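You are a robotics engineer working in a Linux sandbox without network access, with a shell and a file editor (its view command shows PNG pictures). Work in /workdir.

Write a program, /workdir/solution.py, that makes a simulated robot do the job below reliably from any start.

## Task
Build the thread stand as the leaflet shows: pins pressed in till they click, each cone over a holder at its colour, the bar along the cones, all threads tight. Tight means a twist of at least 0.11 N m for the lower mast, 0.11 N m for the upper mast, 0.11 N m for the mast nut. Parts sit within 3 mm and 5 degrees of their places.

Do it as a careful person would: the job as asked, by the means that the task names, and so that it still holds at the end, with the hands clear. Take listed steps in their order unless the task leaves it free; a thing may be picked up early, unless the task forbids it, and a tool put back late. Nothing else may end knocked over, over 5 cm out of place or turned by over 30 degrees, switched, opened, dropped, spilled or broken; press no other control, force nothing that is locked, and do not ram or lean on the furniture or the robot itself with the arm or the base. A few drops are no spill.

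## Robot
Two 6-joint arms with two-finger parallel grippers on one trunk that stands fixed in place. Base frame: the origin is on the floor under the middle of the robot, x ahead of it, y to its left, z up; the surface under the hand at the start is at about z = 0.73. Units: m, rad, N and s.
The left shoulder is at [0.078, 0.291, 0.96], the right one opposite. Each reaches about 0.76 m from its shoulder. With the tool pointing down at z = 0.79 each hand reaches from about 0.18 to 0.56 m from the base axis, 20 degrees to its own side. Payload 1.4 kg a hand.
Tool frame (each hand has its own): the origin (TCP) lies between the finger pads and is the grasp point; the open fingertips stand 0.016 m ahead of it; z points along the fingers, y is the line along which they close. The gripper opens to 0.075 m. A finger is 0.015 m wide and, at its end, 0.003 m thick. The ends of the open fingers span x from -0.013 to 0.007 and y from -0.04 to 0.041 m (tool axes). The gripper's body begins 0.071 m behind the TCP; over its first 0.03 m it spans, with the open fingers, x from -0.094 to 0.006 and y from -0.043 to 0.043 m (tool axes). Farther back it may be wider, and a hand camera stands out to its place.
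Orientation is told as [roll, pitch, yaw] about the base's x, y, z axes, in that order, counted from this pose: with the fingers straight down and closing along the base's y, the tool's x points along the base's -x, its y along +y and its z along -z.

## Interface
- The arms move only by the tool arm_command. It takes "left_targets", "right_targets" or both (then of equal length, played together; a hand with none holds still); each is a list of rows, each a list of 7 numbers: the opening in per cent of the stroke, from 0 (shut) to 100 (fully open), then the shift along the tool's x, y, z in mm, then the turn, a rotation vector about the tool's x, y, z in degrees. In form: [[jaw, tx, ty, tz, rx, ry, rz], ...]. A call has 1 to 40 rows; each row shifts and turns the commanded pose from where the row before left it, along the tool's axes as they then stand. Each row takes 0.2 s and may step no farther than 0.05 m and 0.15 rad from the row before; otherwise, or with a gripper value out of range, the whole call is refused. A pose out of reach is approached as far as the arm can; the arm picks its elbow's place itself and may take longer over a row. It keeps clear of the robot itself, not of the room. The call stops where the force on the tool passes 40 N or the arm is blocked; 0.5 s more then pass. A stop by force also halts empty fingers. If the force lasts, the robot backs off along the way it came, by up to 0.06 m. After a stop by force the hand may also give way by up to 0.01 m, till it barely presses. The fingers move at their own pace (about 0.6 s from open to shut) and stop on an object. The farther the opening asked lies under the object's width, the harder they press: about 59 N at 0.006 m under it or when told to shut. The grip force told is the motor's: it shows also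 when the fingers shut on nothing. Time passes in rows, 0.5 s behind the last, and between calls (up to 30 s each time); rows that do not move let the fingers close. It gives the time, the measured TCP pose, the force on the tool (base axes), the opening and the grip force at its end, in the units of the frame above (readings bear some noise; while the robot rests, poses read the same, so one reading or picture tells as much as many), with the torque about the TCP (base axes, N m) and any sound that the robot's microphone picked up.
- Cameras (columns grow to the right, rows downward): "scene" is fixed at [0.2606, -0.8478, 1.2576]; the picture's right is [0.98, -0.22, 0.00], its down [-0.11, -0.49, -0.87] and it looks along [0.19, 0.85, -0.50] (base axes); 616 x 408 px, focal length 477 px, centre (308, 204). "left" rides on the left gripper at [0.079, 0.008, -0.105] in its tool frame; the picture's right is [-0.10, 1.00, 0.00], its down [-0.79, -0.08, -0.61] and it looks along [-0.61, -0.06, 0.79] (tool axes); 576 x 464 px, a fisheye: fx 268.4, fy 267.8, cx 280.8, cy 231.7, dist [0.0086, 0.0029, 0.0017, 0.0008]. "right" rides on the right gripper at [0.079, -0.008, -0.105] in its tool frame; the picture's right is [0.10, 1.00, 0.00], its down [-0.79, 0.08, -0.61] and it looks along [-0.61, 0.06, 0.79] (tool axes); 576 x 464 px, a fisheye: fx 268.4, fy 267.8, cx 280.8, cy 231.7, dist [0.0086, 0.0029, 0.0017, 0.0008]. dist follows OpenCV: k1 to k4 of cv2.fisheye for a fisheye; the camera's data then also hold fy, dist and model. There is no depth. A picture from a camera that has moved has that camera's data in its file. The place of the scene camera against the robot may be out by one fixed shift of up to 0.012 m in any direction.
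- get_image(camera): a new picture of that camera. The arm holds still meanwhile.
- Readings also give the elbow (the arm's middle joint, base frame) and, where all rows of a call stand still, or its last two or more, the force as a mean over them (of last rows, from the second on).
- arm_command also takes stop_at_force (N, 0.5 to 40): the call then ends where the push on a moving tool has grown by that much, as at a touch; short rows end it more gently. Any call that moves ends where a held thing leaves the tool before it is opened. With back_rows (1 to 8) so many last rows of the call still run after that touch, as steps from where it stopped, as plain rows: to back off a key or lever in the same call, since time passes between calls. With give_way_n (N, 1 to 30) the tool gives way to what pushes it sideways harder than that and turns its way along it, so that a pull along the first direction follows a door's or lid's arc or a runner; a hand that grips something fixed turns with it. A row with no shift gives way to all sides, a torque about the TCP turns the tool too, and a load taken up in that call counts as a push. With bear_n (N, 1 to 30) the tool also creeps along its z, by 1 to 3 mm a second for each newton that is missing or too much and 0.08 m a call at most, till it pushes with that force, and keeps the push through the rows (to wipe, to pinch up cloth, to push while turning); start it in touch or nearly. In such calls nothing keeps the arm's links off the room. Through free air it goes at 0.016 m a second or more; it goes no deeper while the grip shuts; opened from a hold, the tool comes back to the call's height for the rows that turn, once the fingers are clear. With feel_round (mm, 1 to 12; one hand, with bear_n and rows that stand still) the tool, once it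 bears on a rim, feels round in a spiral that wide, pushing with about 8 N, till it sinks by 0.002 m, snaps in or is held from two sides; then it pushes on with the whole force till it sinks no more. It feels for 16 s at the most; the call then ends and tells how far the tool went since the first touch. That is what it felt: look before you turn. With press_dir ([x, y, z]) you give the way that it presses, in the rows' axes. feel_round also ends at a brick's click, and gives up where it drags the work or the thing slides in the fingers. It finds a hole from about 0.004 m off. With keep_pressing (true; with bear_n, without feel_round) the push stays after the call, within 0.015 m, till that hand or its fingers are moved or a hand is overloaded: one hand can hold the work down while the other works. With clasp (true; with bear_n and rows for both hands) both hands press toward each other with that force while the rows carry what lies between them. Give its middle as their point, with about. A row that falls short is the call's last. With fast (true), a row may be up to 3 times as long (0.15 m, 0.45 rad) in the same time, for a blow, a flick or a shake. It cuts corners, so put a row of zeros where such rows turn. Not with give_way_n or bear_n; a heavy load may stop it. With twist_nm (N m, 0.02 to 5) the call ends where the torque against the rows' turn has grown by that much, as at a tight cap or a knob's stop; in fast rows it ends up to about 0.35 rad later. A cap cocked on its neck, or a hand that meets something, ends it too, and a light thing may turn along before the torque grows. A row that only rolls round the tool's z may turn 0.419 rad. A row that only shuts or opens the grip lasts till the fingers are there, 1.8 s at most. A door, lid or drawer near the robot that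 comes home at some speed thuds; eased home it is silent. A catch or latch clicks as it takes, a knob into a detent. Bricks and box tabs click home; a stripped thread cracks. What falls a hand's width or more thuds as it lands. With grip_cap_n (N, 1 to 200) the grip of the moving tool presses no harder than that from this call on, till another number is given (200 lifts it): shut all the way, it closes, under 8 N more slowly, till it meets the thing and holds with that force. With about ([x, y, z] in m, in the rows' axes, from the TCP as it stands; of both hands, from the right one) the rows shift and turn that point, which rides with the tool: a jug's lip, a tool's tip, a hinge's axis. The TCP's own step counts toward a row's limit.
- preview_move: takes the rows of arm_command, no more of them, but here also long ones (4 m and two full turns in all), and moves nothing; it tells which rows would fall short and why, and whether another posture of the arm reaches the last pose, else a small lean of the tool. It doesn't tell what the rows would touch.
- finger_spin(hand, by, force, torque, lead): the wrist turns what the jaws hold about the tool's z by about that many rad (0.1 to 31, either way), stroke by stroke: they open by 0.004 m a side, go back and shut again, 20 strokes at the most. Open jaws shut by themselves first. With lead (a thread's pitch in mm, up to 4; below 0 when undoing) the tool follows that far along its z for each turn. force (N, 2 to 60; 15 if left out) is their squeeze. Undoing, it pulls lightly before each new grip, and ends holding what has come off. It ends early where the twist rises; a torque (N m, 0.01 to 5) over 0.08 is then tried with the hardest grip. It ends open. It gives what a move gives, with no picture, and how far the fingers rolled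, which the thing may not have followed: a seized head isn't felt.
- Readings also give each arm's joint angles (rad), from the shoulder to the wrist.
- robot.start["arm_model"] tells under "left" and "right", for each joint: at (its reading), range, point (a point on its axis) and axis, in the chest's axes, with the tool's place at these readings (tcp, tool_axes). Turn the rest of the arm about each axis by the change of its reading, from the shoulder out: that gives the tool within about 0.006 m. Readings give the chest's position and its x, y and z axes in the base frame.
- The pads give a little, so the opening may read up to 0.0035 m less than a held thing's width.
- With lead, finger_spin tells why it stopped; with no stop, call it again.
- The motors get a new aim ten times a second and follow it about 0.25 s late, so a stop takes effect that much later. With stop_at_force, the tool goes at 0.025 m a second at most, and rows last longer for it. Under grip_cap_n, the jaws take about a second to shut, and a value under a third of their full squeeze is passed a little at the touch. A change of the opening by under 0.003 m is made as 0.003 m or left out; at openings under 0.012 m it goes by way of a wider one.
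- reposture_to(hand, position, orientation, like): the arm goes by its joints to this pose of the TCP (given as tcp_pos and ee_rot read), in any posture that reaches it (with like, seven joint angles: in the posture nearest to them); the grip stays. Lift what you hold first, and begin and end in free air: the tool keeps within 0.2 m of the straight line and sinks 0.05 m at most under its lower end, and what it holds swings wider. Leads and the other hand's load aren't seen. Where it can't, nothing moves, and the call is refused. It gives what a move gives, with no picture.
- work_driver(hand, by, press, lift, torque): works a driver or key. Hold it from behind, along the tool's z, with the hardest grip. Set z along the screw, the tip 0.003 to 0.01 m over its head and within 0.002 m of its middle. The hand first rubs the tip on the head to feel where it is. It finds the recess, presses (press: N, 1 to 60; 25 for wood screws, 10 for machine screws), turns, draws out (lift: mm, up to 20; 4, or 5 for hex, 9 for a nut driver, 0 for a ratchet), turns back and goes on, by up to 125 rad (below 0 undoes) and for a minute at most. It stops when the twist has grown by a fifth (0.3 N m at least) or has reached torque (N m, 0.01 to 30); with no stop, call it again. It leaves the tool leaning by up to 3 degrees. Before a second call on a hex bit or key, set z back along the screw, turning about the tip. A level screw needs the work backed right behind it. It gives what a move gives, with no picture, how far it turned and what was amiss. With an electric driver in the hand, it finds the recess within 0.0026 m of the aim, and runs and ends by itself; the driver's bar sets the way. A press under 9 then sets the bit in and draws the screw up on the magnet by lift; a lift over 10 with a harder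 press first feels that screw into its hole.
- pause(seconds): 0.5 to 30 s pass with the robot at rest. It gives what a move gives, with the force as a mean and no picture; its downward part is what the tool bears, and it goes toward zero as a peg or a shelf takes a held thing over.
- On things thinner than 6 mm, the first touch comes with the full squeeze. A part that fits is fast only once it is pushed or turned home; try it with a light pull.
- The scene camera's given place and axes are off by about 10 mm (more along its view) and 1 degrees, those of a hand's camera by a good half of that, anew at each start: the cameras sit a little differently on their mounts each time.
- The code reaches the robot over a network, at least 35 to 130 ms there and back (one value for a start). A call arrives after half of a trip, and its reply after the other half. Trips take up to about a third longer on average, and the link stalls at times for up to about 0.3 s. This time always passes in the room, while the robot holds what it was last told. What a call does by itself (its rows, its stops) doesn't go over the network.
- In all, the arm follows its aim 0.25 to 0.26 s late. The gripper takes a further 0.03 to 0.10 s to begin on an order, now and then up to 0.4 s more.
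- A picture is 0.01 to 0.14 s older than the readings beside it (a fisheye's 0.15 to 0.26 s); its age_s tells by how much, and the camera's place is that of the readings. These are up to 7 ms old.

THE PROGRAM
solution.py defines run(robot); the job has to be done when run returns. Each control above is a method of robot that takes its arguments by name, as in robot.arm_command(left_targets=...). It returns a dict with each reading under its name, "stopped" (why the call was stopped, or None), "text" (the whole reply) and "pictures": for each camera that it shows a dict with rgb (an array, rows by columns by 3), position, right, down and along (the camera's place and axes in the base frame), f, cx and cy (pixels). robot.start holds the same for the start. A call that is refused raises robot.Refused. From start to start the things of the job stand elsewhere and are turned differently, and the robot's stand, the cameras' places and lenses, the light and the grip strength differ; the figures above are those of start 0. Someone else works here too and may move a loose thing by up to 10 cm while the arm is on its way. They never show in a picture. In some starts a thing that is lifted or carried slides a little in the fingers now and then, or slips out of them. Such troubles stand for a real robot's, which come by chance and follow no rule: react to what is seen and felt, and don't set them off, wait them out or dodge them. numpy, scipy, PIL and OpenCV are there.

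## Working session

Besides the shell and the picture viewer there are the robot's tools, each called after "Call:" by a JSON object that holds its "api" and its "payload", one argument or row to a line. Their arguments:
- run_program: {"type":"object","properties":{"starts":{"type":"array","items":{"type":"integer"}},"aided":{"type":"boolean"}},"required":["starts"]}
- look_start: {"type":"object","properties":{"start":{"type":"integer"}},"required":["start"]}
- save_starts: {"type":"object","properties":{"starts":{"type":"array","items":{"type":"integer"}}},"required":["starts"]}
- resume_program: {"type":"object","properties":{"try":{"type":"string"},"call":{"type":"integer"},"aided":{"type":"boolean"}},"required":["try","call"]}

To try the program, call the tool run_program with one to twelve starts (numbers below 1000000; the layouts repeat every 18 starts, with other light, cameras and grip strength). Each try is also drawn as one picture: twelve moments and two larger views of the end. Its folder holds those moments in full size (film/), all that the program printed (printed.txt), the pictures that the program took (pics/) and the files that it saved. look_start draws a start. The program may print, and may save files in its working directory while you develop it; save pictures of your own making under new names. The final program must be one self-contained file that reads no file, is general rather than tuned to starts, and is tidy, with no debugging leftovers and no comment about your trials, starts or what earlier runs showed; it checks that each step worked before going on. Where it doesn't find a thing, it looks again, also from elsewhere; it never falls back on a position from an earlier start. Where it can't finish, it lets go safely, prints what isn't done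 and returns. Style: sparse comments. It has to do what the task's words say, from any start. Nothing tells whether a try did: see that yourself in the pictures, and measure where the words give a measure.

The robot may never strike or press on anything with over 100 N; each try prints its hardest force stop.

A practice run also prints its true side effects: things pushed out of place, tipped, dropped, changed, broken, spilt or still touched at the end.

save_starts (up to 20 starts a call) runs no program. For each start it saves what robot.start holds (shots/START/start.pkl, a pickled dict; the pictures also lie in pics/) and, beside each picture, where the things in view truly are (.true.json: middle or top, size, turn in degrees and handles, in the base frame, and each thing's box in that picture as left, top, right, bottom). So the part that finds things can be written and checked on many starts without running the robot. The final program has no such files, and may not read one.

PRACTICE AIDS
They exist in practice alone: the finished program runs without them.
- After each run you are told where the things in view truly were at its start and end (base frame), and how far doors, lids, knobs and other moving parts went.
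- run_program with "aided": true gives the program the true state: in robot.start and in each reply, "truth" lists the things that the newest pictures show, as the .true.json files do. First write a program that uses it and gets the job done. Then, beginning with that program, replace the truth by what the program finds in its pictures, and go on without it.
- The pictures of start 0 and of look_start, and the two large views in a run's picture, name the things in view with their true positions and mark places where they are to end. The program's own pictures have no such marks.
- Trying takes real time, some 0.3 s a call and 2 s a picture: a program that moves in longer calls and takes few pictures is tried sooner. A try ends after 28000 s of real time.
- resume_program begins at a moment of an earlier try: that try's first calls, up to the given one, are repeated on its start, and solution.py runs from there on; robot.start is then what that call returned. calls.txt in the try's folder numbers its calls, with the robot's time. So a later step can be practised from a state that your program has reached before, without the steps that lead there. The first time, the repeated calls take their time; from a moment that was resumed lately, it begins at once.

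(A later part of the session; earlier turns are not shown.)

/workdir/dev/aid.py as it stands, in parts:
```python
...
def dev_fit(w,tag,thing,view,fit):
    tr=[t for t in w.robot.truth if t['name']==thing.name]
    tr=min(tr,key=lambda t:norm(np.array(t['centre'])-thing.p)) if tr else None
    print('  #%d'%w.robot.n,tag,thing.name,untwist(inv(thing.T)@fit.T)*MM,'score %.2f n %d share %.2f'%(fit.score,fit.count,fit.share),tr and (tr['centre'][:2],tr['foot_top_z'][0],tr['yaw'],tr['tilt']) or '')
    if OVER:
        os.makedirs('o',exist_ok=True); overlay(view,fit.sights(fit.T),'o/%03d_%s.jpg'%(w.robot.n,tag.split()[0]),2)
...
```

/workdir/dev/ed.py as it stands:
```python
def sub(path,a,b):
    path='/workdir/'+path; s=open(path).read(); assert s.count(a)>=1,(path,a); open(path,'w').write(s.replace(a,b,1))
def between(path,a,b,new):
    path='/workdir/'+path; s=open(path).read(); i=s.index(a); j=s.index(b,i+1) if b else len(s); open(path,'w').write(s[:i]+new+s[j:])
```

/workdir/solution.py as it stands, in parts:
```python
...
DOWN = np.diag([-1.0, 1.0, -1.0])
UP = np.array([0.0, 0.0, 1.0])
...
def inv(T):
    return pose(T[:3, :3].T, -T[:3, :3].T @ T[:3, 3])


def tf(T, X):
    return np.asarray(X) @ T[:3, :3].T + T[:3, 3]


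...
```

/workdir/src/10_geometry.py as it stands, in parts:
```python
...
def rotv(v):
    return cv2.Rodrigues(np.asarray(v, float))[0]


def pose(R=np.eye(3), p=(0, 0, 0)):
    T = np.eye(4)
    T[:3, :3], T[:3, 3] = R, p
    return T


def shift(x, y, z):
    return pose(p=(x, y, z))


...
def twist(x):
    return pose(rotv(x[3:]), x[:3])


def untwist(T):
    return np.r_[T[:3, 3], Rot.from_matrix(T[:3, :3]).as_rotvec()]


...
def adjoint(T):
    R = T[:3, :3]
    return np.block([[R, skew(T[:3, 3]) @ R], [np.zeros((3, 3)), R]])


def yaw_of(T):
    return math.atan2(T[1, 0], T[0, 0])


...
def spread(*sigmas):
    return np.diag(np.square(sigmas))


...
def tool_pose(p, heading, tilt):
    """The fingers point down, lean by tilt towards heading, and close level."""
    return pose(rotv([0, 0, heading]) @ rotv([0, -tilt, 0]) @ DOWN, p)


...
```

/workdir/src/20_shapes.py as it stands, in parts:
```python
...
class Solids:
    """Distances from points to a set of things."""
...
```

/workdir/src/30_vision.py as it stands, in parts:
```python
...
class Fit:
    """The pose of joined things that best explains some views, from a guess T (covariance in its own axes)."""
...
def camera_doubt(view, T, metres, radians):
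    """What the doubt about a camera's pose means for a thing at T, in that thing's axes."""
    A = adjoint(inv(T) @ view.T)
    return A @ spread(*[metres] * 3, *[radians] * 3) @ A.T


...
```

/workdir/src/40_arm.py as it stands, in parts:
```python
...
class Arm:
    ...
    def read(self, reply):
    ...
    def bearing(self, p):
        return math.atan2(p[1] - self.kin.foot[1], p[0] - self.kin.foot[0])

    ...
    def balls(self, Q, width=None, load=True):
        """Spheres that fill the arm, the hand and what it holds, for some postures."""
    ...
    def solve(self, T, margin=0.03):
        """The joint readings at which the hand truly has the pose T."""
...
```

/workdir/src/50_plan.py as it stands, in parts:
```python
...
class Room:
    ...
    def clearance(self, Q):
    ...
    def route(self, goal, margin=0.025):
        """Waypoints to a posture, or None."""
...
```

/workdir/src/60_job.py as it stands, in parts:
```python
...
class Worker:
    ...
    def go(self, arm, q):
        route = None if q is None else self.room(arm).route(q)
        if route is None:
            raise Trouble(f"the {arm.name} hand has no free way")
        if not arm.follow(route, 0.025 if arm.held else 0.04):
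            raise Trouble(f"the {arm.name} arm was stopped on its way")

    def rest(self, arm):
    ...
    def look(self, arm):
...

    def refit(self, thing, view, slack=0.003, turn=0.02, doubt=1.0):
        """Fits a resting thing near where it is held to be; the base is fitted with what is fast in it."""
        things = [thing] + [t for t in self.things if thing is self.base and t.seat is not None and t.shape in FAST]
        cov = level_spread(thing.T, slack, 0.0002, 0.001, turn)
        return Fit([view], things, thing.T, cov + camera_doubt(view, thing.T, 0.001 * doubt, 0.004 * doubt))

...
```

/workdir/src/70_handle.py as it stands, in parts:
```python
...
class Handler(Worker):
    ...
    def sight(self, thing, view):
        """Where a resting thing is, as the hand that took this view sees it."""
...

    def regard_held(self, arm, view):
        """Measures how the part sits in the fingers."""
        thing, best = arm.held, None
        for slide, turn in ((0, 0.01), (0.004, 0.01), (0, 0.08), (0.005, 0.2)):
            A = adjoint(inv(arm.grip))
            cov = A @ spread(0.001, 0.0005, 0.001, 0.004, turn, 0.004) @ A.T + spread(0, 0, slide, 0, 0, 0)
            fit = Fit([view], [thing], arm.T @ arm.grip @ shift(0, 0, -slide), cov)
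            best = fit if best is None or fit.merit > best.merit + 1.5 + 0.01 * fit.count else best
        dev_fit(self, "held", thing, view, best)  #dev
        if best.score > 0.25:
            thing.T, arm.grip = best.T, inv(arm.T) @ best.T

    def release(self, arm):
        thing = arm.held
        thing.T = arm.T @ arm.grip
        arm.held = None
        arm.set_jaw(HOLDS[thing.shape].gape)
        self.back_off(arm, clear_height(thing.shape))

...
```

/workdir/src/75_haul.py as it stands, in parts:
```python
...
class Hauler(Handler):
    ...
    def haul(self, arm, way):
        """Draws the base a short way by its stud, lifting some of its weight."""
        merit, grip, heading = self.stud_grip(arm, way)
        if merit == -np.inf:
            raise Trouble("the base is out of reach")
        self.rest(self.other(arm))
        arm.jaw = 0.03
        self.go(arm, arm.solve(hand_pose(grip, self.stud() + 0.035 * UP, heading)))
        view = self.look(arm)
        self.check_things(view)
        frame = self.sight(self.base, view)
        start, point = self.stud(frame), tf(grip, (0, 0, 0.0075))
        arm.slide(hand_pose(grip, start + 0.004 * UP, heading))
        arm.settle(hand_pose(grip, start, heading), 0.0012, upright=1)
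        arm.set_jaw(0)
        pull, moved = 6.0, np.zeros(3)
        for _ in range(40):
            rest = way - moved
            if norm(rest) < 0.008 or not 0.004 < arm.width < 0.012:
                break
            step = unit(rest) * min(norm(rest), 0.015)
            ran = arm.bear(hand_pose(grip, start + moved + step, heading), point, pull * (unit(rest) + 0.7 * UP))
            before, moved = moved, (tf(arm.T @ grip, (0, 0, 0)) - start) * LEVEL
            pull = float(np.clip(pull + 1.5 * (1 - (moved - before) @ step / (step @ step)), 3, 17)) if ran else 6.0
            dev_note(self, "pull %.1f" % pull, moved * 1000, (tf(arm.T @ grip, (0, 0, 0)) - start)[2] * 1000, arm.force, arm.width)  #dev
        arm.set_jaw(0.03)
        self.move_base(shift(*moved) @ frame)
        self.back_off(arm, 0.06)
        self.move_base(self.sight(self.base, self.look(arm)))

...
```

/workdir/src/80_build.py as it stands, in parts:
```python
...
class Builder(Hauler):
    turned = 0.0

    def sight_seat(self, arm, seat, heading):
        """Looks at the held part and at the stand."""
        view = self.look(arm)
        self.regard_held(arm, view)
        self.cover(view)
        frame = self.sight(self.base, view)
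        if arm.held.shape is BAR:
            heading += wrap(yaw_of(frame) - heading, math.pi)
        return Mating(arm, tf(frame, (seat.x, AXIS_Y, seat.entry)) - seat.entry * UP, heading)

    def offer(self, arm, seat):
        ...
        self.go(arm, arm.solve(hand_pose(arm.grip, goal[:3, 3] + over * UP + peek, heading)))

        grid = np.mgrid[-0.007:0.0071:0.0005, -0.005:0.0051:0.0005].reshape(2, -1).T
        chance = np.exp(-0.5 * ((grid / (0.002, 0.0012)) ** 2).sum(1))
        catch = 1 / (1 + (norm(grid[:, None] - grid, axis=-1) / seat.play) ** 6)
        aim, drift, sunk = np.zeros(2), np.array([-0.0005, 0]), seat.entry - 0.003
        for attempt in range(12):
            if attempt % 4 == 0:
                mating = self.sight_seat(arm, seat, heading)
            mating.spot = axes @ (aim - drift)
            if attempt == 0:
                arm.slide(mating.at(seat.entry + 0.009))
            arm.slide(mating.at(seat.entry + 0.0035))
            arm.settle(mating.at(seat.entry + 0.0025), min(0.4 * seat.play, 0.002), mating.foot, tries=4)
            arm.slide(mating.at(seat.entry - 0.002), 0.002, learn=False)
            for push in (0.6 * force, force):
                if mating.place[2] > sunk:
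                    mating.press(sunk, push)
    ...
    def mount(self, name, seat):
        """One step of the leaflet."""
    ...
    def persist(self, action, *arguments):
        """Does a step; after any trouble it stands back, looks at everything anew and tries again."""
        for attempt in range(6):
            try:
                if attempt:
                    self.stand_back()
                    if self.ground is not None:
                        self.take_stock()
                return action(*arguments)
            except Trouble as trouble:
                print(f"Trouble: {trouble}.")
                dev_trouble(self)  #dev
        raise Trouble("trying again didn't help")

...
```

```bash
cd /workdir; python3 - <<'E'
exec(open('dev/ed.py').read())
f='src/70_handle.py'
between(f,'    def regard_held(','    def release(','''    def fit_held(self, arm, view, slide, turn):
        """Fits the held part; the other hand's view comes with some doubt of its own, which is left out again."""
        A, T = adjoint(inv(arm.grip)), arm.T @ arm.grip
        cov = A @ spread(0.001 + slide / 2, 0.0005, 0.001 + slide / 2, 0.004, turn, 0.004) @ A.T + spread(0, 0, slide, 0, 0, 0)
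        total = cov + camera_doubt(view, T, 0.001, 0.004) * (view.arm is not arm)
        fit = Fit([view], [arm.held], T, total)
        fit.T = T @ twist(cov @ np.linalg.solve(total, untwist(inv(T) @ fit.T)))
        return fit

    def regard_held(self, arm, view, doubtful=False):
        """Measures how the part sits in the fingers; if it may have slid, the other hand looks from the side."""
        thing, other = arm.held, self.other(arm)
        fit, wide = self.fit_held(arm, view, 0, 0.012), self.fit_held(arm, view, 0.005, 0.12)
        dev_fit(self, "held %.1f" % (wide.merit - fit.merit), thing, view, fit)  #dev
        if doubtful or fit.score < 0.4 or wide.merit > fit.merit + 2 + 0.02 * fit.count:
            across = yaw_of(arm.T @ pose(DOWN)) + math.pi / 2
            q = None if other.held else self.vantage(other, thing, lambda way: abs(math.cos(way - across)))
            if q is not None:
                self.go(other, q)
                side = self.look(other)
                wide = max((self.fit_held(arm, side, *size) for size in ((0.004, 0.06), (0.009, 0.2))), key=lambda f: f.merit)
                dev_fit(self, "side", thing, side, wide)  #dev
                self.rest(other)
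            if wide.score > 0.4:
                thing.T, arm.grip = wide.T, inv(arm.T) @ wide.T
                fit = self.fit_held(arm, view, 0, 0.012)
                dev_fit(self, "again", thing, view, fit)  #dev
        if fit.score > 0.25:
            thing.T, arm.grip = fit.T, inv(arm.T) @ fit.T

''')
f='src/60_job.py'
sub(f,'    def refit(self,','''    def vantage(self, arm, thing, liking):
        """A posture with a free, slanting view of a thing; liking rates the bearing of the line of sight."""
        rng, room, other = np.random.default_rng(2), self.room(arm), self.other(arm)
        X = tf(thing.T, np.outer([0.05, 0.3, 0.55], thing.shape.height * UP))
        solids = Solids([t for t in self.things if t is not thing and (t.seat is None or norm((t.p - thing.p)[:2]) > 0.01)])
        hand, radii = other.balls(other.q, load=False)
        options = []
        for _ in range(400):
            way, slope = arm.bearing(thing.p) + rng.uniform(-1.2, 1.2), rng.uniform(0.55, 1.1)
            distance, above, aside = rng.uniform(0.2, 0.32), rng.uniform(0.3, 0.6), rng.uniform(-0.5, 0.5)
            merit = liking(way) + 0.6 * slope - 2.5 * distance - 0.2 * abs(aside) - 0.2 * abs(way - arm.bearing(thing.p))
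            eye = X[1] - distance * rotv([0, 0, way]) @ (math.sin(slope), 0, -math.cos(slope))
            T = tool_pose((0, 0, 0), way + aside, slope + 0.66 - above)
            options.append((merit, eye, shift(*(eye - tf(T, arm.cal.mount[:3, 3]))) @ T))
        for _, eye, T in sorted(options, key=lambda option: -option[0]):
            q = arm.solve(T, 0.1)
            rays = np.linspace(X, np.tile(eye, (3, 1)), 25)[3:].reshape(-1, 3)
            if q is not None and room.clearance(q)[0] > 0.03 and solids.distance(rays).min() > 0.003 \\
                    and (norm(rays[:, None] - hand[0], axis=-1) - radii).min() > 0 and room.route(q):
                return q
        return None

    def refit(self,''')
f='src/80_build.py'
sub(f,'def sight_seat(self, arm, seat, heading):','def sight_seat(self, arm, seat, heading, doubtful=False):')
sub(f,'        self.regard_held(arm, view)\n','        self.regard_held(arm, view, doubtful)\n')
sub(f,'mating = self.sight_seat(arm, seat, heading)\n','mating = self.sight_seat(arm, seat, heading, attempt > 0 or self.troubled)\n')
sub(f,'    turned = 0.0\n','    turned, troubled = 0.0, False\n')
sub(f,'''            try:
                if attempt:
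''','''            self.troubled = attempt > 0
            try:
                if attempt:
''')
sub('src/75_haul.py','pull, moved = 6.0, np.zeros(3)','pull, moved = 9.0, np.zeros(3)')
E
cat > dev/e17.py <<'E'
Builder.troubled=property(lambda s:True,lambda s,v:None)
E
python3 dev/build.py aid.py e17.py
```

```text
(no output)
```

Call:
{"api": "run_program", "payload": {
  "starts": [48,104],
  "aided": true
}}

```text
start 48: the program ran to its end; ended at 1680 s after 867 calls; force stops 0; side effects: none; picture: runs/030_start48/film.png
truly, at the start (base frame, m): cone stand base middle [0.455, 0.005, 0.749], turned 95.0 degrees; cone holder middle [0.261, 0.479, 0.748], turned 17.0 degrees; brown thread cone middle [0.378, -0.368, 0.785], turned 78.0 degrees; cone holder middle [0.262, 0.305, 0.748], turned 122.0 degrees; blue thread cone middle [0.248, -0.215, 0.785], turned 0.0 degrees; cone holder middle [0.258, 0.226, 0.748], turned 122.0 degrees; black thread cone middle [0.5, -0.25, 0.785], turned 138.0 degrees; cone holder middle [0.302, 0.135, 0.748], turned -122.0 degrees; red thread cone middle [0.338, -0.467, 0.785], turned 128.0 degrees; thread guide bar middle [0.321, -0.101, 0.736], turned -91.0 degrees; spool pin middle [0.337, 0.437, 0.776], turned 9.0 degrees; spool pin middle [0.344, 0.394, 0.776], turned 9.0 degrees; spool pin middle [0.351, 0.35, 0.776], turned 9.0 degrees; spool pin middle [0.358, 0.307, 0.776], turned 9.0 degrees; lower mast middle [0.489, 0.345, 0.807], turned 20.0 degrees; upper mast middle [0.51, 0.289, 0.804], turned 20.0 degrees
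truly, at the end (base frame, m): cone stand base middle [0.455, 0.005, 0.749], turned 95.0 degrees; brown thread cone middle [0.459, -0.14, 0.804], turned 149.0 degrees; blue thread cone middle [0.453, -0.061, 0.804], turned -10.0 degrees; black thread cone middle [0.443, 0.069, 0.804], turned 116.0 degrees; red thread cone middle [0.434, 0.151, 0.804], turned -136.0 degrees; thread guide bar middle [0.449, 0.005, 0.963], turned -85.0 degrees; lower mast middle [0.448, 0.005, 0.818], turned -21.0 degrees; upper mast middle [0.448, 0.005, 0.925], turned -11.0 degrees; mast nut middle [0.448, 0.005, 0.98], turned 112.0 degrees; pin block middle [0.346, 0.373, 0.744], turned -81.0 degrees; peg board middle [0.497, 0.317, 0.744], turned -68.0 degrees
heckpoint s14 call 732 real 546 cpu 61
  #732 plan 1.35 ('left', 'thread guide bar', 0.8599999999999999, 4.703074704344935)
  #735 sight thread guide bar [ 0.91  1.21  0.3   0.02 -0.07 -0.37] score 0.62 n 179 share 0.84 ([0.321, -0.101], 0.73, -91.0, 0)
  #743 gripped 17.00 53.50 [ 1.44  0.14  5.39  0.53 -0.25  0.1 ]
  #746 held -0.1 thread guide bar [-0.01 -0.26  0.72 -0.02  0.03  0.16] score 0.63 n 78 share 0.48 ([0.411, -0.001], 0.99, -85.0, 1)
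  #748 side thread guide bar [-0.91  0.   -0.44 -0.    0.32 -0.  ] score 0.80 n 39 share 0.19 ([0.411, -0.001], 0.991, -85.0, 1)
  #749 again thread guide bar [ 0.07 -0.33  1.09 -0.02 -0.26  0.12] score 0.62 n 78 share 0.48 ([0.411, -0.001], 0.991, -85.0, 1)
  #749 sight cone stand base [ 0.64  0.75  0.15  0.1   0.09 -0.14] score 0.62 n 197 share 1.00 ([0.455, 0.005], 0.73, 95.0, 0)
  #758 peck 0 [0. 0.] [ 1.19 -0.02] -1.49 4.50
  #765 peck 1 [-1.5  0. ] [-3.03 -2.07] -7.84 1.70
  #767 down [-2.15  1.87 -0.13] [ 4.5 -0.9  5. ]
  #767 down [-2.15  1.87 -0.13] [ 4.5 -0.9  5. ]
  #770 left 0.79 [ 0.6   0.4   0.24 -0.01  0.04  0.06] thread guide bar [ 0.7   1.74  0.47 -0.06  0.04 -0.06] score 0.60 n 161 share 0.76 ([0.448, 0.005], 0.957, -85.0, 0)

MARK s15 mast nut t=0 checkpoint s15 call 770 real 576 cpu 62
  #770 plan 1.26 ('right', 'mast nut', 0.8599999999999999, np.float64(2.7510387286791635))
  #773 sight mast nut [-2.23  0.56 -0.2  -0.   -0.03  0.  ] score 0.48 n 56 share 1.00 ([0.216, 0.071], 0.73, -104.0, 0)
  #777 gripped 26.70 54.40 [ 0.92 -0.4   0.08 -0.03  0.61 -0.35]
  #780 held 3.8 mast nut [-0.    0.01  0.8   0.    0.28  0.  ] score 0.66 n 34 share 0.62 ([0.451, 0.0], 0.998, 136.0, 1)
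  #782 side mast nut [0. 0. 0. 0. 0. 0.] score 0.00 n 0 share 0.00 ([0.452, 0.0], 0.998, 136.0, 1)
  #783 sight cone stand base [ 0.22  0.93 -0.13 -0.01  0.07 -0.05] score 0.63 n 133 share 0.81 ([0.455, 0.005], 0.73, 95.0, 0)
  #788 peck 0 [0. 0.] [0.7  1.08] -3.75 1.60
  #789 on thread 6.24
  #790 stroke 1.19 0.19 True [-0.12 -0.1   0.03] [-3.8 -7.8 -3.7] [ 0.92 -1.03 -1.19]
  #794 stroke 2.39 0.57 True [-0.02  0.02  0.07] [-4.9 -8.3  0.3] [ 0.78 -0.66  3.91]
  #855 stroke 1.06 6.07 False [ 0.07  0.05 -0.05] [-1.2 -1.5 -0.1] [-0.76 -0.49 -5.75]
  #860 stroke 0.06 6.08 False [ 0.05  0.12 -0.25] [-4.  -1.4  0.1] [ -0.13  -0.98 -10.5 ]
  #865 left 0.61 [ 0.59 -0.97  0.15  0.01  0.    0.  ] mast nut [ 2.67  0.83  0.29  0.06 -0.05  0.1 ] score 0.59 n 51 share 0.91 ([0.448, 0.005], 0.969, 112.0, 0)
The thread stand is built.

start 104: the program ran to its end; ended at 1370 s after 834 calls; force stops 0; side effects: none; picture: runs/030_start104/film.png
truly, at the start (base frame, m): cone stand base middle [0.569, -0.099, 0.749], turned -94.0 degrees; cone holder middle [0.389, 0.39, 0.748], turned -67.0 degrees; brown thread cone middle [0.493, -0.456, 0.785], turned -121.0 degrees; cone holder middle [0.387, 0.268, 0.748], turned -116.0 degrees; blue thread cone middle [0.354, -0.266, 0.785], turned 84.0 degrees; cone holder middle [0.374, 0.168, 0.748], turned -144.0 degrees; black thread cone middle [0.589, -0.351, 0.785], turned -88.0 degrees; cone holder middle [0.449, 0.065, 0.748], turned 116.0 degrees; red thread cone middle [0.391, -0.393, 0.785], turned -104.0 degrees; thread guide bar middle [0.43, -0.182, 0.736], turned -84.0 degrees; spool pin middle [0.487, 0.296, 0.776], turned 9.0 degrees; spool pin middle [0.494, 0.253, 0.776], turned 9.0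 degrees; spool pin middle [0.5, 0.209, 0.776], turned 9.0 degrees; spool pin middle [0.507, 0.166, 0.776], turned 9.0 degrees; lower mast middle [0.691, 0.266, 0.807], turned 19.0 degrees; upper mast middle [0.711, 0.209, 0.804], turned 19.0 degrees
truly, at the end (base frame, m): cone stand base middle [0.445, -0.078, 0.749], turned -90.0 degrees; cone holder middle [0.389, 0.39, 0.748], turned -67.0 degrees; brown thread cone middle [0.493, -0.456, 0.785], turned -121.0 degrees; cone holder middle [0.387, 0.268, 0.748], turned -116.0 degrees; blue thread cone middle [0.506, -0.364, 0.785], turned 68.0 degrees; cone holder middle [0.374, 0.168, 0.748], turned -144.0 degrees; black thread cone middle [0.589, -0.351, 0.785], turned -88.0 degrees; cone holder middle [0.598, 0.158, 0.748], turned 140.0 degrees; red thread cone middle [0.391, -0.393, 0.785], turned -104.0 degrees; thread guide bar middle [0.577, -0.09, 0.736], turned -74.0 degrees; spool pin middle [0.45, 0.067, 0.777], turned -23.0 degrees; spool pin middle [0.451, -0.012, 0.777], turned -26.0 degrees; spool pin middle [0.452, -0.143, 0.777], turned -29.0 degrees; spool pin middle [0.452, -0.223, 0.777], turned -25.0 degrees; lower mast middle [0.535, -0.037, 0.739], turned -164.0 degrees; upper mast middle [0.706, 0.211, 0.804], turned 25.0 degrees
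 147. 730.] 11;    cone hold 0.71 [397. 383. 730.] 11;    mast nut 0.74 [ 678. -130.  730.] 9999;  #783 missing ['lower mast']
Trouble: the lower mast isn't in sight.
   at bring:1836 < mount:1930 < persist:1984 # 783
   truth [('lower mast', [0.535, -0.037, 0.739], 90)]
  #802 base found 0.83 [ 0.49  1.16 -0.79  0.02  0.03  0.23]
    brown thr 0.83 [ 484. -467.  730.] 14;    blue thre 0.84 [ 499. -375.  730.] 11;    black thr 0.81 [ 583. -363.  730.] 12;    red threa 0.83 [ 382. -402.  730.] 12;    thread gu 0.82 [ 576. -101.  730.] 11;    pin block 0.67 [496. 214. 730.] 9999;    peg board 0.59 [701. 225. 730.] 9999;    upper mas 0.67 [713. 199. 746.] 10;    cone hold 0.75 [392. 260. 730.] 9;    cone hold 0.75 [377. 161. 730.] 8;    cone hold 0.73 [397. 383. 730.] 11;    cone hold 0.72 [602. 146. 730.] 12;    mast nut 0.71 [ 675. -130.  730.] 9999;  #802 missing ['lower mast']
  #818 base found 0.86 [-0.11 -0.06 -0.18  0.02  0.03 -0.34]
    brown thr 0.85 [ 484. -468.  730.] 14;    blue thre 0.84 [ 498. -375.  730.] 11;    black thr 0.82 [ 583. -363.  730.] 13;    red threa 0.85 [ 382. -402.  730.] 12;    thread gu 0.84 [ 575. -102.  730.] 11;    pin block 0.64 [496. 213. 730.] 9999;    peg board 0.61 [701. 225. 730.] 9999;    upper mas 0.77 [711. 198. 746.] 10;    cone hold 0.78 [392. 260. 730.] 9;    cone hold 0.72 [397. 383. 730.] 11;    cone hold 0.76 [377. 160. 730.] 8;    cone hold 0.72 [601. 146. 730.] 12;    mast nut 0.74 [ 675. -131.  730.] 9999;  #818 missing ['lower mast']
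  #832 base found 0.86 [ 0.07 -0.75  0.16 -0.    0.03  0.2 ]
    brown thr 0.85 [ 484. -468.  730.] 14;    blue thre 0.84 [ 498. -374.  730.] 11;    black thr 0.83 [ 582. -363.  730.] 13;    red threa 0.88 [ 382. -402.  730.] 12;    thread gu 0.82 [ 575. -101.  730.] 11;    pin block 0.64 [496. 213. 730.] 9999;    peg board 0.60 [700. 225. 730.] 9999;    upper mas 0.75 [712. 198. 746.] 11;    cone hold 0.78 [377. 161. 730.] 8;    cone hold 0.73 [392. 260. 730.] 9;    cone hold 0.72 [601. 146. 730.] 12;    cone hold 0.74 [397. 383. 730.] 11;    mast nut 0.75 [ 674. -131.  730.] 9999;  #832 missing ['lower mast']
Trouble: the lower mast isn't in sight.
   at bring:1836 < mount:1930 < persist:1984 # 832
   truth [('lower mast', [0.535, -0.037, 0.739], 90)]
Giving up: trying again didn't help.
Not fitted: lower mast, upper mast, cone holder, cone holder, cone holder, cone holder, brown thread cone, blue thread cone, black thread cone, red thread cone, thread guide bar, mast nut.
```

```bash
cd /workdir; grep -v "^    \|pull" runs/030_start104/printed.txt | cut -c1-200 | grep -v "^$" | sed -n 1,135p
```

```text
  #18 base l0.38/0.30 l0.83/0.44 l0.81/0.44 l0.74/0.46 r0.82/0.42 r0.89/0.45 r0.84/0.42 r0.76/0.44
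  #44 misfits [1.35 0.4  0.82 0.9  0.81 0.6  0.3  2.11 0.42 0.41 1.05 0.26 0.27 1.37 0.27 1.29 0.62 1.34 0.36]
  #62 base found 0.87 [-0.12  0.71 -0.11 -0.03 -0.01  0.06]
MARK bearings t=0 checkpoint bearings call 62 real 47 cpu 17
  #62 site [ 0.43 -0.08  0.73] ['cone holder', 'blue thread cone', 'thread guide bar']
  #62 aside cone holder 1.71 1 (array([0.6 , 0.15, 0.73]), 0.0, 'left')
  #65 sight cone holder [-0.47 -0.28 -0.25  0.04  0.01 -0.01] score 0.55 n 88 share 1.00 ([0.449, 0.065], 0.73, 116.0, 0)
  #70 gripped 40.50 58.10 [ 0.85  0.11  0.06 -0.02  0.57  0.12]
  #73 held 13.1 cone holder [-0.58 -0.08 -1.2  -0.    0.07 -0.  ] score 0.26 n 65 share 0.75 ([0.595, 0.158], 0.759, 139.0, 4)
  #75 side cone holder [-3.28 -0.   -1.99  0.01  1.83 -0.  ] score 0.91 n 31 share 0.35 ([0.595, 0.158], 0.759, 139.0, 4)
  #76 again cone holder [ 0.13 -0.06  0.67 -0.    0.03  0.  ] score 0.42 n 66 share 0.76 ([0.595, 0.158], 0.759, 139.0, 4)
  #81 sight cone holder [ 1.75 -2.6   0.16 -0.05 -0.03 -0.03] score 0.55 n 81 share 0.92 ([0.598, 0.158], 0.73, 140.0, 0)
  #81 aside blue thread cone 1.82 1 (array([ 0.5 , -0.38,  0.73]), 0.0, 'right')
  #84 sight blue thread cone [-0.55  0.86  0.82  0.01 -0.08  0.01] score 0.73 n 168 share 1.00 ([0.354, -0.266], 0.73, 84.0, 0)
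  #87 gripped 43.20 58.00 [-0.63  0.39 -0.82 -0.06  0.23 -0.08]
  #90 held 5.7 blue thread cone [ 0.16 -0.44 -0.36 -0.14 -0.49  0.  ] score 0.57 n 148 share 0.86 ([0.503, -0.364], 0.755, 69.0, 1)
  #92 side blue thread cone [ 0.02  0.02 -0.81  0.   -0.09 -0.  ] score 0.82 n 70 share 0.38 ([0.504, -0.364], 0.755, 69.0, 1)
  #93 again blue thread cone [ 0.18 -0.46  0.36 -0.12 -0.38  0.  ] score 0.57 n 148 share 0.86 ([0.504, -0.364], 0.755, 69.0, 1)
  #98 sight blue thread cone [ 0.84 -0.17  0.1  -0.   -0.06 -0.  ] score 0.73 n 168 share 1.00 ([0.506, -0.364], 0.73, 68.0, 0)
  #98 bar arms [np.float64(1.4224389984249934), np.float64(1.185429193679651)] [np.float64(1.4869037382141612), np.float64(1.4395647729316954)]
  #101 sight thread guide bar [ 1.2   0.76 -0.43  0.07  0.02 -0.4 ] score 0.70 n 204 share 0.96 ([0.43, -0.182], 0.73, -84.0, 0)
  #104 gripped 16.80 58.60 [ 0.99 -0.18  0.21 -0.05  0.39 -0.14]
  #108 sight cone stand base [-0.41 -1.59 -0.06 -0.1   0.07  0.06] score 0.86 n 220 share 0.70 ([0.569, -0.099], 0.73, -94.0, 0)
  #126 sight cone stand base [1.54 1.57 0.89 0.01 0.17 1.08] score 0.86 n 234 share 0.74 ([0.503, -0.088], 0.73, -93.0, 0)
  #128 sight cone stand base [ 1.69 -0.08 -0.36 -0.14  0.12 -0.04] score 0.82 n 211 share 0.67 ([0.503, -0.088], 0.73, -93.0, 0)
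  #142 sight cone stand base [1.98 4.22 0.9  0.01 0.17 3.46] score 0.85 n 228 share 0.72 ([0.445, -0.078], 0.73, -90.0, 0)
  #142 aside thread guide bar 1.13 9 (array([ 0.57, -0.1 ,  0.73]), 1.8325957145940461, 'left')
  #145 held -0.8 thread guide bar [ 0.15  0.02  0.27 -0.02  0.08  0.04] score 0.81 n 91 share 0.56 ([0.577, -0.086], 0.756, -73.0, 1)
  #150 sight thread guide bar [ 0.53 -0.01  0.33  0.02 -0.11 -0.02] score 0.86 n 158 share 0.99 ([0.576, -0.09], 0.73, -74.0, 0)
MARK drawn t=0 checkpoint drawn call 150 real 101 cpu 21
  #171 misfits [0.97 0.32 1.51 0.88 1.09 0.79 0.25 2.12 0.33 0.59 0.83 0.46 0.47 1.75 0.32 1.14 1.22 0.96 0.35 0.83 0.92 0.62 0.59 0.93 0.38 0.98 0.32 0.11 0.18]
  #189 base found 0.88 [-0.66  1.58 -0.83  0.    0.05  0.07]
MARK s0 spool pin t=0 checkpoint s0 call 189 real 132 cpu 32
  #189 plan 1.57 ('right', 'spool pin', 0.8599999999999999, np.float64(0.7953902779442334))
  #191 sight spool pin [-1.32 -0.39  0.03  0.   -0.   -0.01] score 0.59 n 58 share 0.83 ([0.507, 0.166], 0.736, 9.0, 0)
  #194 gripped 6.60 58.20 [-0.83 -0.39 -0.76  0.15 -0.04 -0.03]
  #197 held 0.6 spool pin [-0.16 -0.02  0.19  0.    0.06 -0.  ] score 0.87 n 44 share 0.67 ([0.453, -0.223], 0.759, -25.0, 1)
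  #199 side spool pin [0. 0. 0. 0. 0. 0.] score 0.00 n 0 share 0.00 ([0.453, -0.223], 0.759, -25.0, 1)
  #200 sight cone stand base [-0.29 -4.16  0.33  0.01 -0.07  0.19] score 0.83 n 190 share 0.60 ([0.445, -0.078], 0.73, -90.0, 0)
  #209 peck 0 [0. 0.] [2.82 0.23] -1.15 7.20
  #216 peck 1 [-0.5  0. ] [0.49 0.52] -0.95 6.60
  #225 peck 2 [-1.5  0. ] [-1.33 -0.58] -2.61 4.40
  #234 peck 3 [ 0.5 -1. ] [-1.13 -0.83] -3.47 5.30
  #235 press 9 [-2.06 -1.38 11.81] [ 0.2 -0.2  3.4]
  #236 press 12 [-3.8  -0.86  8.57] [ 1.  -0.6  8.5]
  #237 press 14 [-4.58 -0.71  3.49] [ 0.8  0.7 13.2]
  #240 left 0.85 [ 0.   -0.24 -0.04  0.   -0.01  0.  ] spool pin [-0.04 -3.59  0.61 -0.03 -0.08  0.22] score 0.75 n 62 share 0.89 ([0.452, -0.223], 0.737, -25.0, 1)
MARK s1 spool pin t=0 checkpoint s1 call 240 real 158 cpu 33
  #240 plan 1.69 ('left', 'spool pin', 0.6200000000000001, np.float64(-0.22179613132572767))
  #243 sight spool pin [-7.97  2.51  0.28 -0.01  0.05 -0.1 ] score 0.56 n 62 share 0.89 ([0.499, 0.201], 0.736, 7.0, 0)
  #246 gripped 6.60 57.90 [-0.62 -0.19  0.49  0.12  0.16  0.01]
  #249 held 1.1 spool pin [-0.41 -0.03 -0.1   0.02  0.15  0.  ] score 0.81 n 39 share 0.59 ([0.451, -0.141], 0.764, -29.0, 0)
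  #251 side spool pin [-1.94  0.    0.   -0.    0.08 -0.  ] score 0.93 n 21 share 0.30 ([0.451, -0.141], 0.764, -29.0, 0)
  #252 again spool pin [ 0.47  0.05  0.3   0.03 -0.15 -0.  ] score 0.82 n 41 share 0.62 ([0.451, -0.141], 0.764, -29.0, 0)
  #252 sight cone stand base [ 1.   -1.81 -1.11 -0.12 -0.04 -0.11] score 0.83 n 199 share 0.71 ([0.445, -0.078], 0.73, -90.0, 0)
  #260 peck 0 [0. 0.] [-1.32  0.47] -3.32 4.20
  #261 press 9 [-1.    2.14 10.1 ] [ 2.3 -0.3  8.8]
  #262 press 12 [-1.61  2.97  4.81] [-1.7  2.1 10.6]
  #265 left 0.87 [-0.48  0.27 -0.03  0.01  0.01  0.01] spool pin [ 1.49 -1.59 -0.39 -0.03 -0.1  -0.05] score 0.73 n 54 share 0.77 ([0.452, -0.143], 0.737, -30.0, 0)
MARK s2 spool pin t=0 checkpoint s2 call 265 real 172 cpu 34
  #265 plan 1.82 ('left', 'spool pin', 0.3500000000000001, np.float64(-0.12776690719922412))
  #267 sight spool pin [-7.13  4.75 -0.22  0.05  0.04 -0.09] score 0.68 n 58 share 0.83 ([0.491, 0.245], 0.736, 6.0, 0)
  #273 gripped 6.60 58.40 [-0.63  0.24 -0.37  0.33 -0.2   0.18]
  #276 held 1.2 spool pin [ 0.75  0.02  0.27  0.02 -0.26 -0.  ] score 0.91 n 39 share 0.56 ([0.45, -0.012], 0.761, -26.0, 0)
  #278 side spool pin [-0.67  0.   -0.01  0.   -0.72 -0.  ] score 0.80 n 18 share 0.26 ([0.451, -0.012], 0.761, -26.0, 0)
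  #279 again spool pin [-0.16  0.14 -0.14  0.03  0.06 -0.  ] score 0.86 n 40 share 0.57 ([0.451, -0.012], 0.761, -26.0, 0)
  #279 sight cone stand base [ 0.79 -1.04 -0.63 -0.14  0.02 -0.11] score 0.83 n 355 share 0.87 ([0.445, -0.078], 0.73, -90.0, 0)
  #285 peck 0 [0. 0.] [0.8  0.46] -1.03 7.50
  #292 peck 1 [-1.5  0. ] [-1.95 -0.01] -3.09 0.20
  #293 press 9 [-2.07  1.99 11.19] [ 0.4 -0.2  7.2]
  #294 press 12 [-2.41  2.35  9.  ] [ 1.3 -1.3 11.3]
  #295 press 14 [-2.52  2.51  5.21] [-0.9  0.7 12.5]
  #298 left 0.81 [ 0.72  1.16  0.06  0.02  0.04 -0.02] spool pin [ 2.15 -0.27 -0.05 -0.1  -0.03 -0.14] score 0.81 n 60 share 0.86 ([0.451, -0.013], 0.737, -26.0, 0)
MARK s3 spool pin t=0 checkpoint s3 call 298 real 192 cpu 34
  #298 plan 1.82 ('left', 'spool pin', 0.3500000000000001, np.float64(-0.02806475354987583))
  #300 sight spool pin [-7.91  3.15 -0.04  0.04  0.09 -0.09] score 0.63 n 60 share 0.86 ([0.484, 0.288], 0.736, 6.0, 0)
  #303 gripped 6.60 58.20 [-0.36  0.22  0.63  0.38 -0.22 -0.18]
  #306 held 2.6 spool pin [ 0.84  0.1   0.56  0.04 -0.24 -0.  ] score 0.86 n 38 share 0.54 ([0.451, 0.068], 0.764, -24.0, 0)
  #308 side spool pin [-0.49 -0.    0.   -0.    0.19  0.  ] score 0.77 n 22 share 0.31 ([0.45, 0.068], 0.764, -24.0, 0)
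  #309 again spool pin [ 0.14  0.14 -0.02  0.04 -0.05 -0.  ] score 0.70 n 39 share 0.56 ([0.45, 0.068], 0.764, -24.0, 0)
  #309 sight cone stand base [ 1.35 -1.82 -0.53 -0.19 -0.05 -0.14] score 0.85 n 424 share 0.95 ([0.445, -0.078], 0.73, -90.0, 0)
  #317 peck 0 [0. 0.] [1.75 0.21] -0.52 6.90
  #326 peck 1 [-1.  0.] [-0.09 -0.14] -0.68 8.50
  #333 peck 2 [-2.  0.] [-2.04  1.01] -3.22 2.30
  #334 press 9 [-1.52  2.11 11.76] [-1.8  1.2  6.5]
  #335 press 12 [-1.78  2.81 10.16] [ 1.7 -0.8 10.7]
  #336 press 14 [-2.16  2.51  5.69] [-1.3  0.5 11.5]
  #339 left 0.84 [ 0.52  0.73  0.05  0.01  0.03 -0.01] spool pin [ 1.93 -0.38 -0.07 -0.09 -0.04 -0.11] score 0.64 n 60 share 0.86 ([0.45, 0.067], 0.737, -23.0, 0)
MARK s4 lower mast t=0 checkpoint s4 call 339 real 216 cpu 35
  #339 plan 1.57 ('left', 'lower mast', 0.8599999999999999, np.float64(-0.07557959556700951))
  #341 sight lower mast [ 2.04  0.89 -1.56  0.11 -0.05  0.02] score 0.82 n 114 share 1.00 ([0.691, 0.266], 0.746, 19.0, 0)
  #349 gripped 16.80 57.60 [-0.94 -0.26 -0.55 -0.62 -1.08 -0.27]
  #352 held 6.6 lower mast [-0.55 -0.16 -0.37 -0.03  0.18  0.  ] score 0.75 n 81 share 0.80 ([0.457, -0.068], 0.764, -31.0, 1)
  #354 side lower mast [-1.83 -0.01 -0.   -0.    0.15  0.  ] score 0.99 n 36 share 0.32 ([0.456, -0.068], 0.764, -31.0, 1)
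  #355 again lower mast [-0.76 -0.02 -0.59 -0.01  0.25 -0.  ] score 0.75 n 81 share 0.80 ([0.456, -0.068], 0.764, -31.0, 1)
  #355 sight cone stand base [ 1.58 -2.9   0.61 -0.19 -0.17 -0.3 ] score 0.81 n 287 share 0.77 ([0.445, -0.078], 0.73, -90.0, 0)
  #364 peck 0 [0. 0.] [-0.09  8.68] 0.29 5.90
  #373 peck 1 [0. 0.] [1.92 4.88] 0.14 5.00
  #382 peck 2 [0. 0.] [  1.59 -12.62] -0.28 4.00
  #391 peck 3 [0. 0.] [ 3.22 -3.78] -0.17 3.70
  #393 held 22.4 lower mast [-0.6  -0.06 -0.   -0.07  0.18 -0.  ] score 0.42 n 81 share 0.80 ([0.445, -0.082], 0.766, -33.0, 10)
  #395 side lower mast [-15.8   -0.02   0.39  -0.    10.32   0.  ] score 0.98 n 35 share 0.31 ([0.444, -0.082], 0.767, -33.0, 10)
  #396 again lower mast [ 0.1   0.84 -0.05  0.29 -0.1  -0.  ] score 0.65 n 81 share 0.80 ([0.444, -0.082], 0.767, -33.0, 10)
  #396 sight cone stand base [ 0.42 -1.84  0.51 -0.13 -0.17  0.07] score 0.81 n 269 share 0.77 ([0.445, -0.078], 0.73, -90.0, 0)
  #404 peck 4 [0. 0.] [-0.08 -8.56] -1.04 3.90
  #413 peck 5 [0. 0.] [-1.1  -3.87] -1.34 5.10
  #422 peck 6 [0. 0.] [ 0.49 10.05] -0.73 4.20
  #431 peck 7 [0. 0.] [-0.8   4.38] -1.19 5.10
  #433 held 34.7 lower mast [ 0.09 -0.61  0.08 -0.1  -0.03  0.  ] score 0.19 n 82 share 0.81 ([0.451, -0.071], 0.771, -32.0, 7)
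  #435 side lower mast [-12.92  -0.02   3.9   -0.     7.6   -0.04] score 0.79 n 60 share 0.53 ([0.451, -0.071], 0.772, -32.0, 7)
  #436 again lower mast [-1.   -1.25 -0.52 -0.25  0.31  0.  ] score 0.55 n 80 share 0.81 ([0.451, -0.071], 0.772, -32.0, 7)
  #436 sight cone stand base [ 0.5  -1.39  0.02 -0.15 -0.19 -0.03] score 0.80 n 255 share 0.73 ([0.445, -0.078], 0.73, -90.0, 0)
  #444 peck 8 [0. 0.] [2.74 2.88] 1.62 3.10
  #453 peck 9 [0. 0.] [0.57 3.12] 1.31 4.50
  #462 peck 10 [-0.5  0. ] [-0.85  1.68] 1.32 4.50
  #471 peck 11 [ 0.5 -0.5] [-0.73  0.18] 1.28 3.60
Trouble: the lower mast doesn't find its place.
   at offer:1817 < bring:1849 < mount:1930 < persist:1984 # 472
   truth [('lower mast', [0.454, -0.083, 0.827], 7)]
  #483 base found 0.87 [ 0.66 -1.14 -0.42  0.01  0.03  0.06]
  #486 held 27.9 lower mast [ 0.26  0.79 -0.01  0.1  -0.06 -0.  ] score 0.45 n 79 share 0.80 ([0.452, -0.084], 0.765, -32.0, 6)
  #488 side lower mast [11.48 -0.01  7.5  -0.   -7.28  0.  ] score 0.82 n 49 share 0.43 ([0.451, -0.084], 0.765, -32.0, 6)
  #489 again lower mast [-0.16  0.6  -0.05  0.08  0.06 -0.  ] score 0.58 n 73 share 0.74 ([0.451, -0.084], 0.765, -32.0, 6)
  #489 sight cone stand base [-0.98 -1.06 -0.48 -0.17 -0.08 -0.02] score 0.82 n 248 share 0.70 ([0.445, -0.078], 0.73, -90.0, 0)
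  #498 peck 0 [0. 0.] [ 8.65 -1.84] 8.58 6.10
  #507 peck 1 [0. 0.] [ 4.98 -0.54] 8.42 7.70
  #516 peck 2 [0. 0.] [3.79 0.35] 8.14 6.00
  #525 peck 3 [-0.5  0. ] [1.76 1.01] 8.18 6.90
  #527 held 7.0 lower mast [ 0.32  0.11 -0.11  0.03 -0.13 -0.  ] score 0.60 n 73 share 0.74 ([0.457, -0.083], 0.759, -32.0, 5)
  #529 side lower mast [ 7.63 -0.01  7.98 -0.   -5.2   0.01] score 0.79 n 42 share 0.37 ([0.457, -0.083], 0.759, -32.0, 5)
  #530 again lower mast [-0.36 -0.21 -0.02 -0.07  0.11  0.  ] score 0.56 n 71 share 0.70 ([0.457, -0.083], 0.759, -32.0, 5)
  #530 sight cone stand base [-0.38 -1.43 -0.14 -0.23 -0.1  -0.15] score 0.81 n 265 share 0.73 ([0.445, -0.078], 0.73, -90.0, 0)
  #538 peck 4 [-1.  0.] [7.18 0.32] 15.29 8.00
  #547 peck 5 [-1.  0.] [7.08 0.54] 15.11 8.80
  #556 peck 6 [-1.  0.] [5.91 0.63] 14.87 8.10
```

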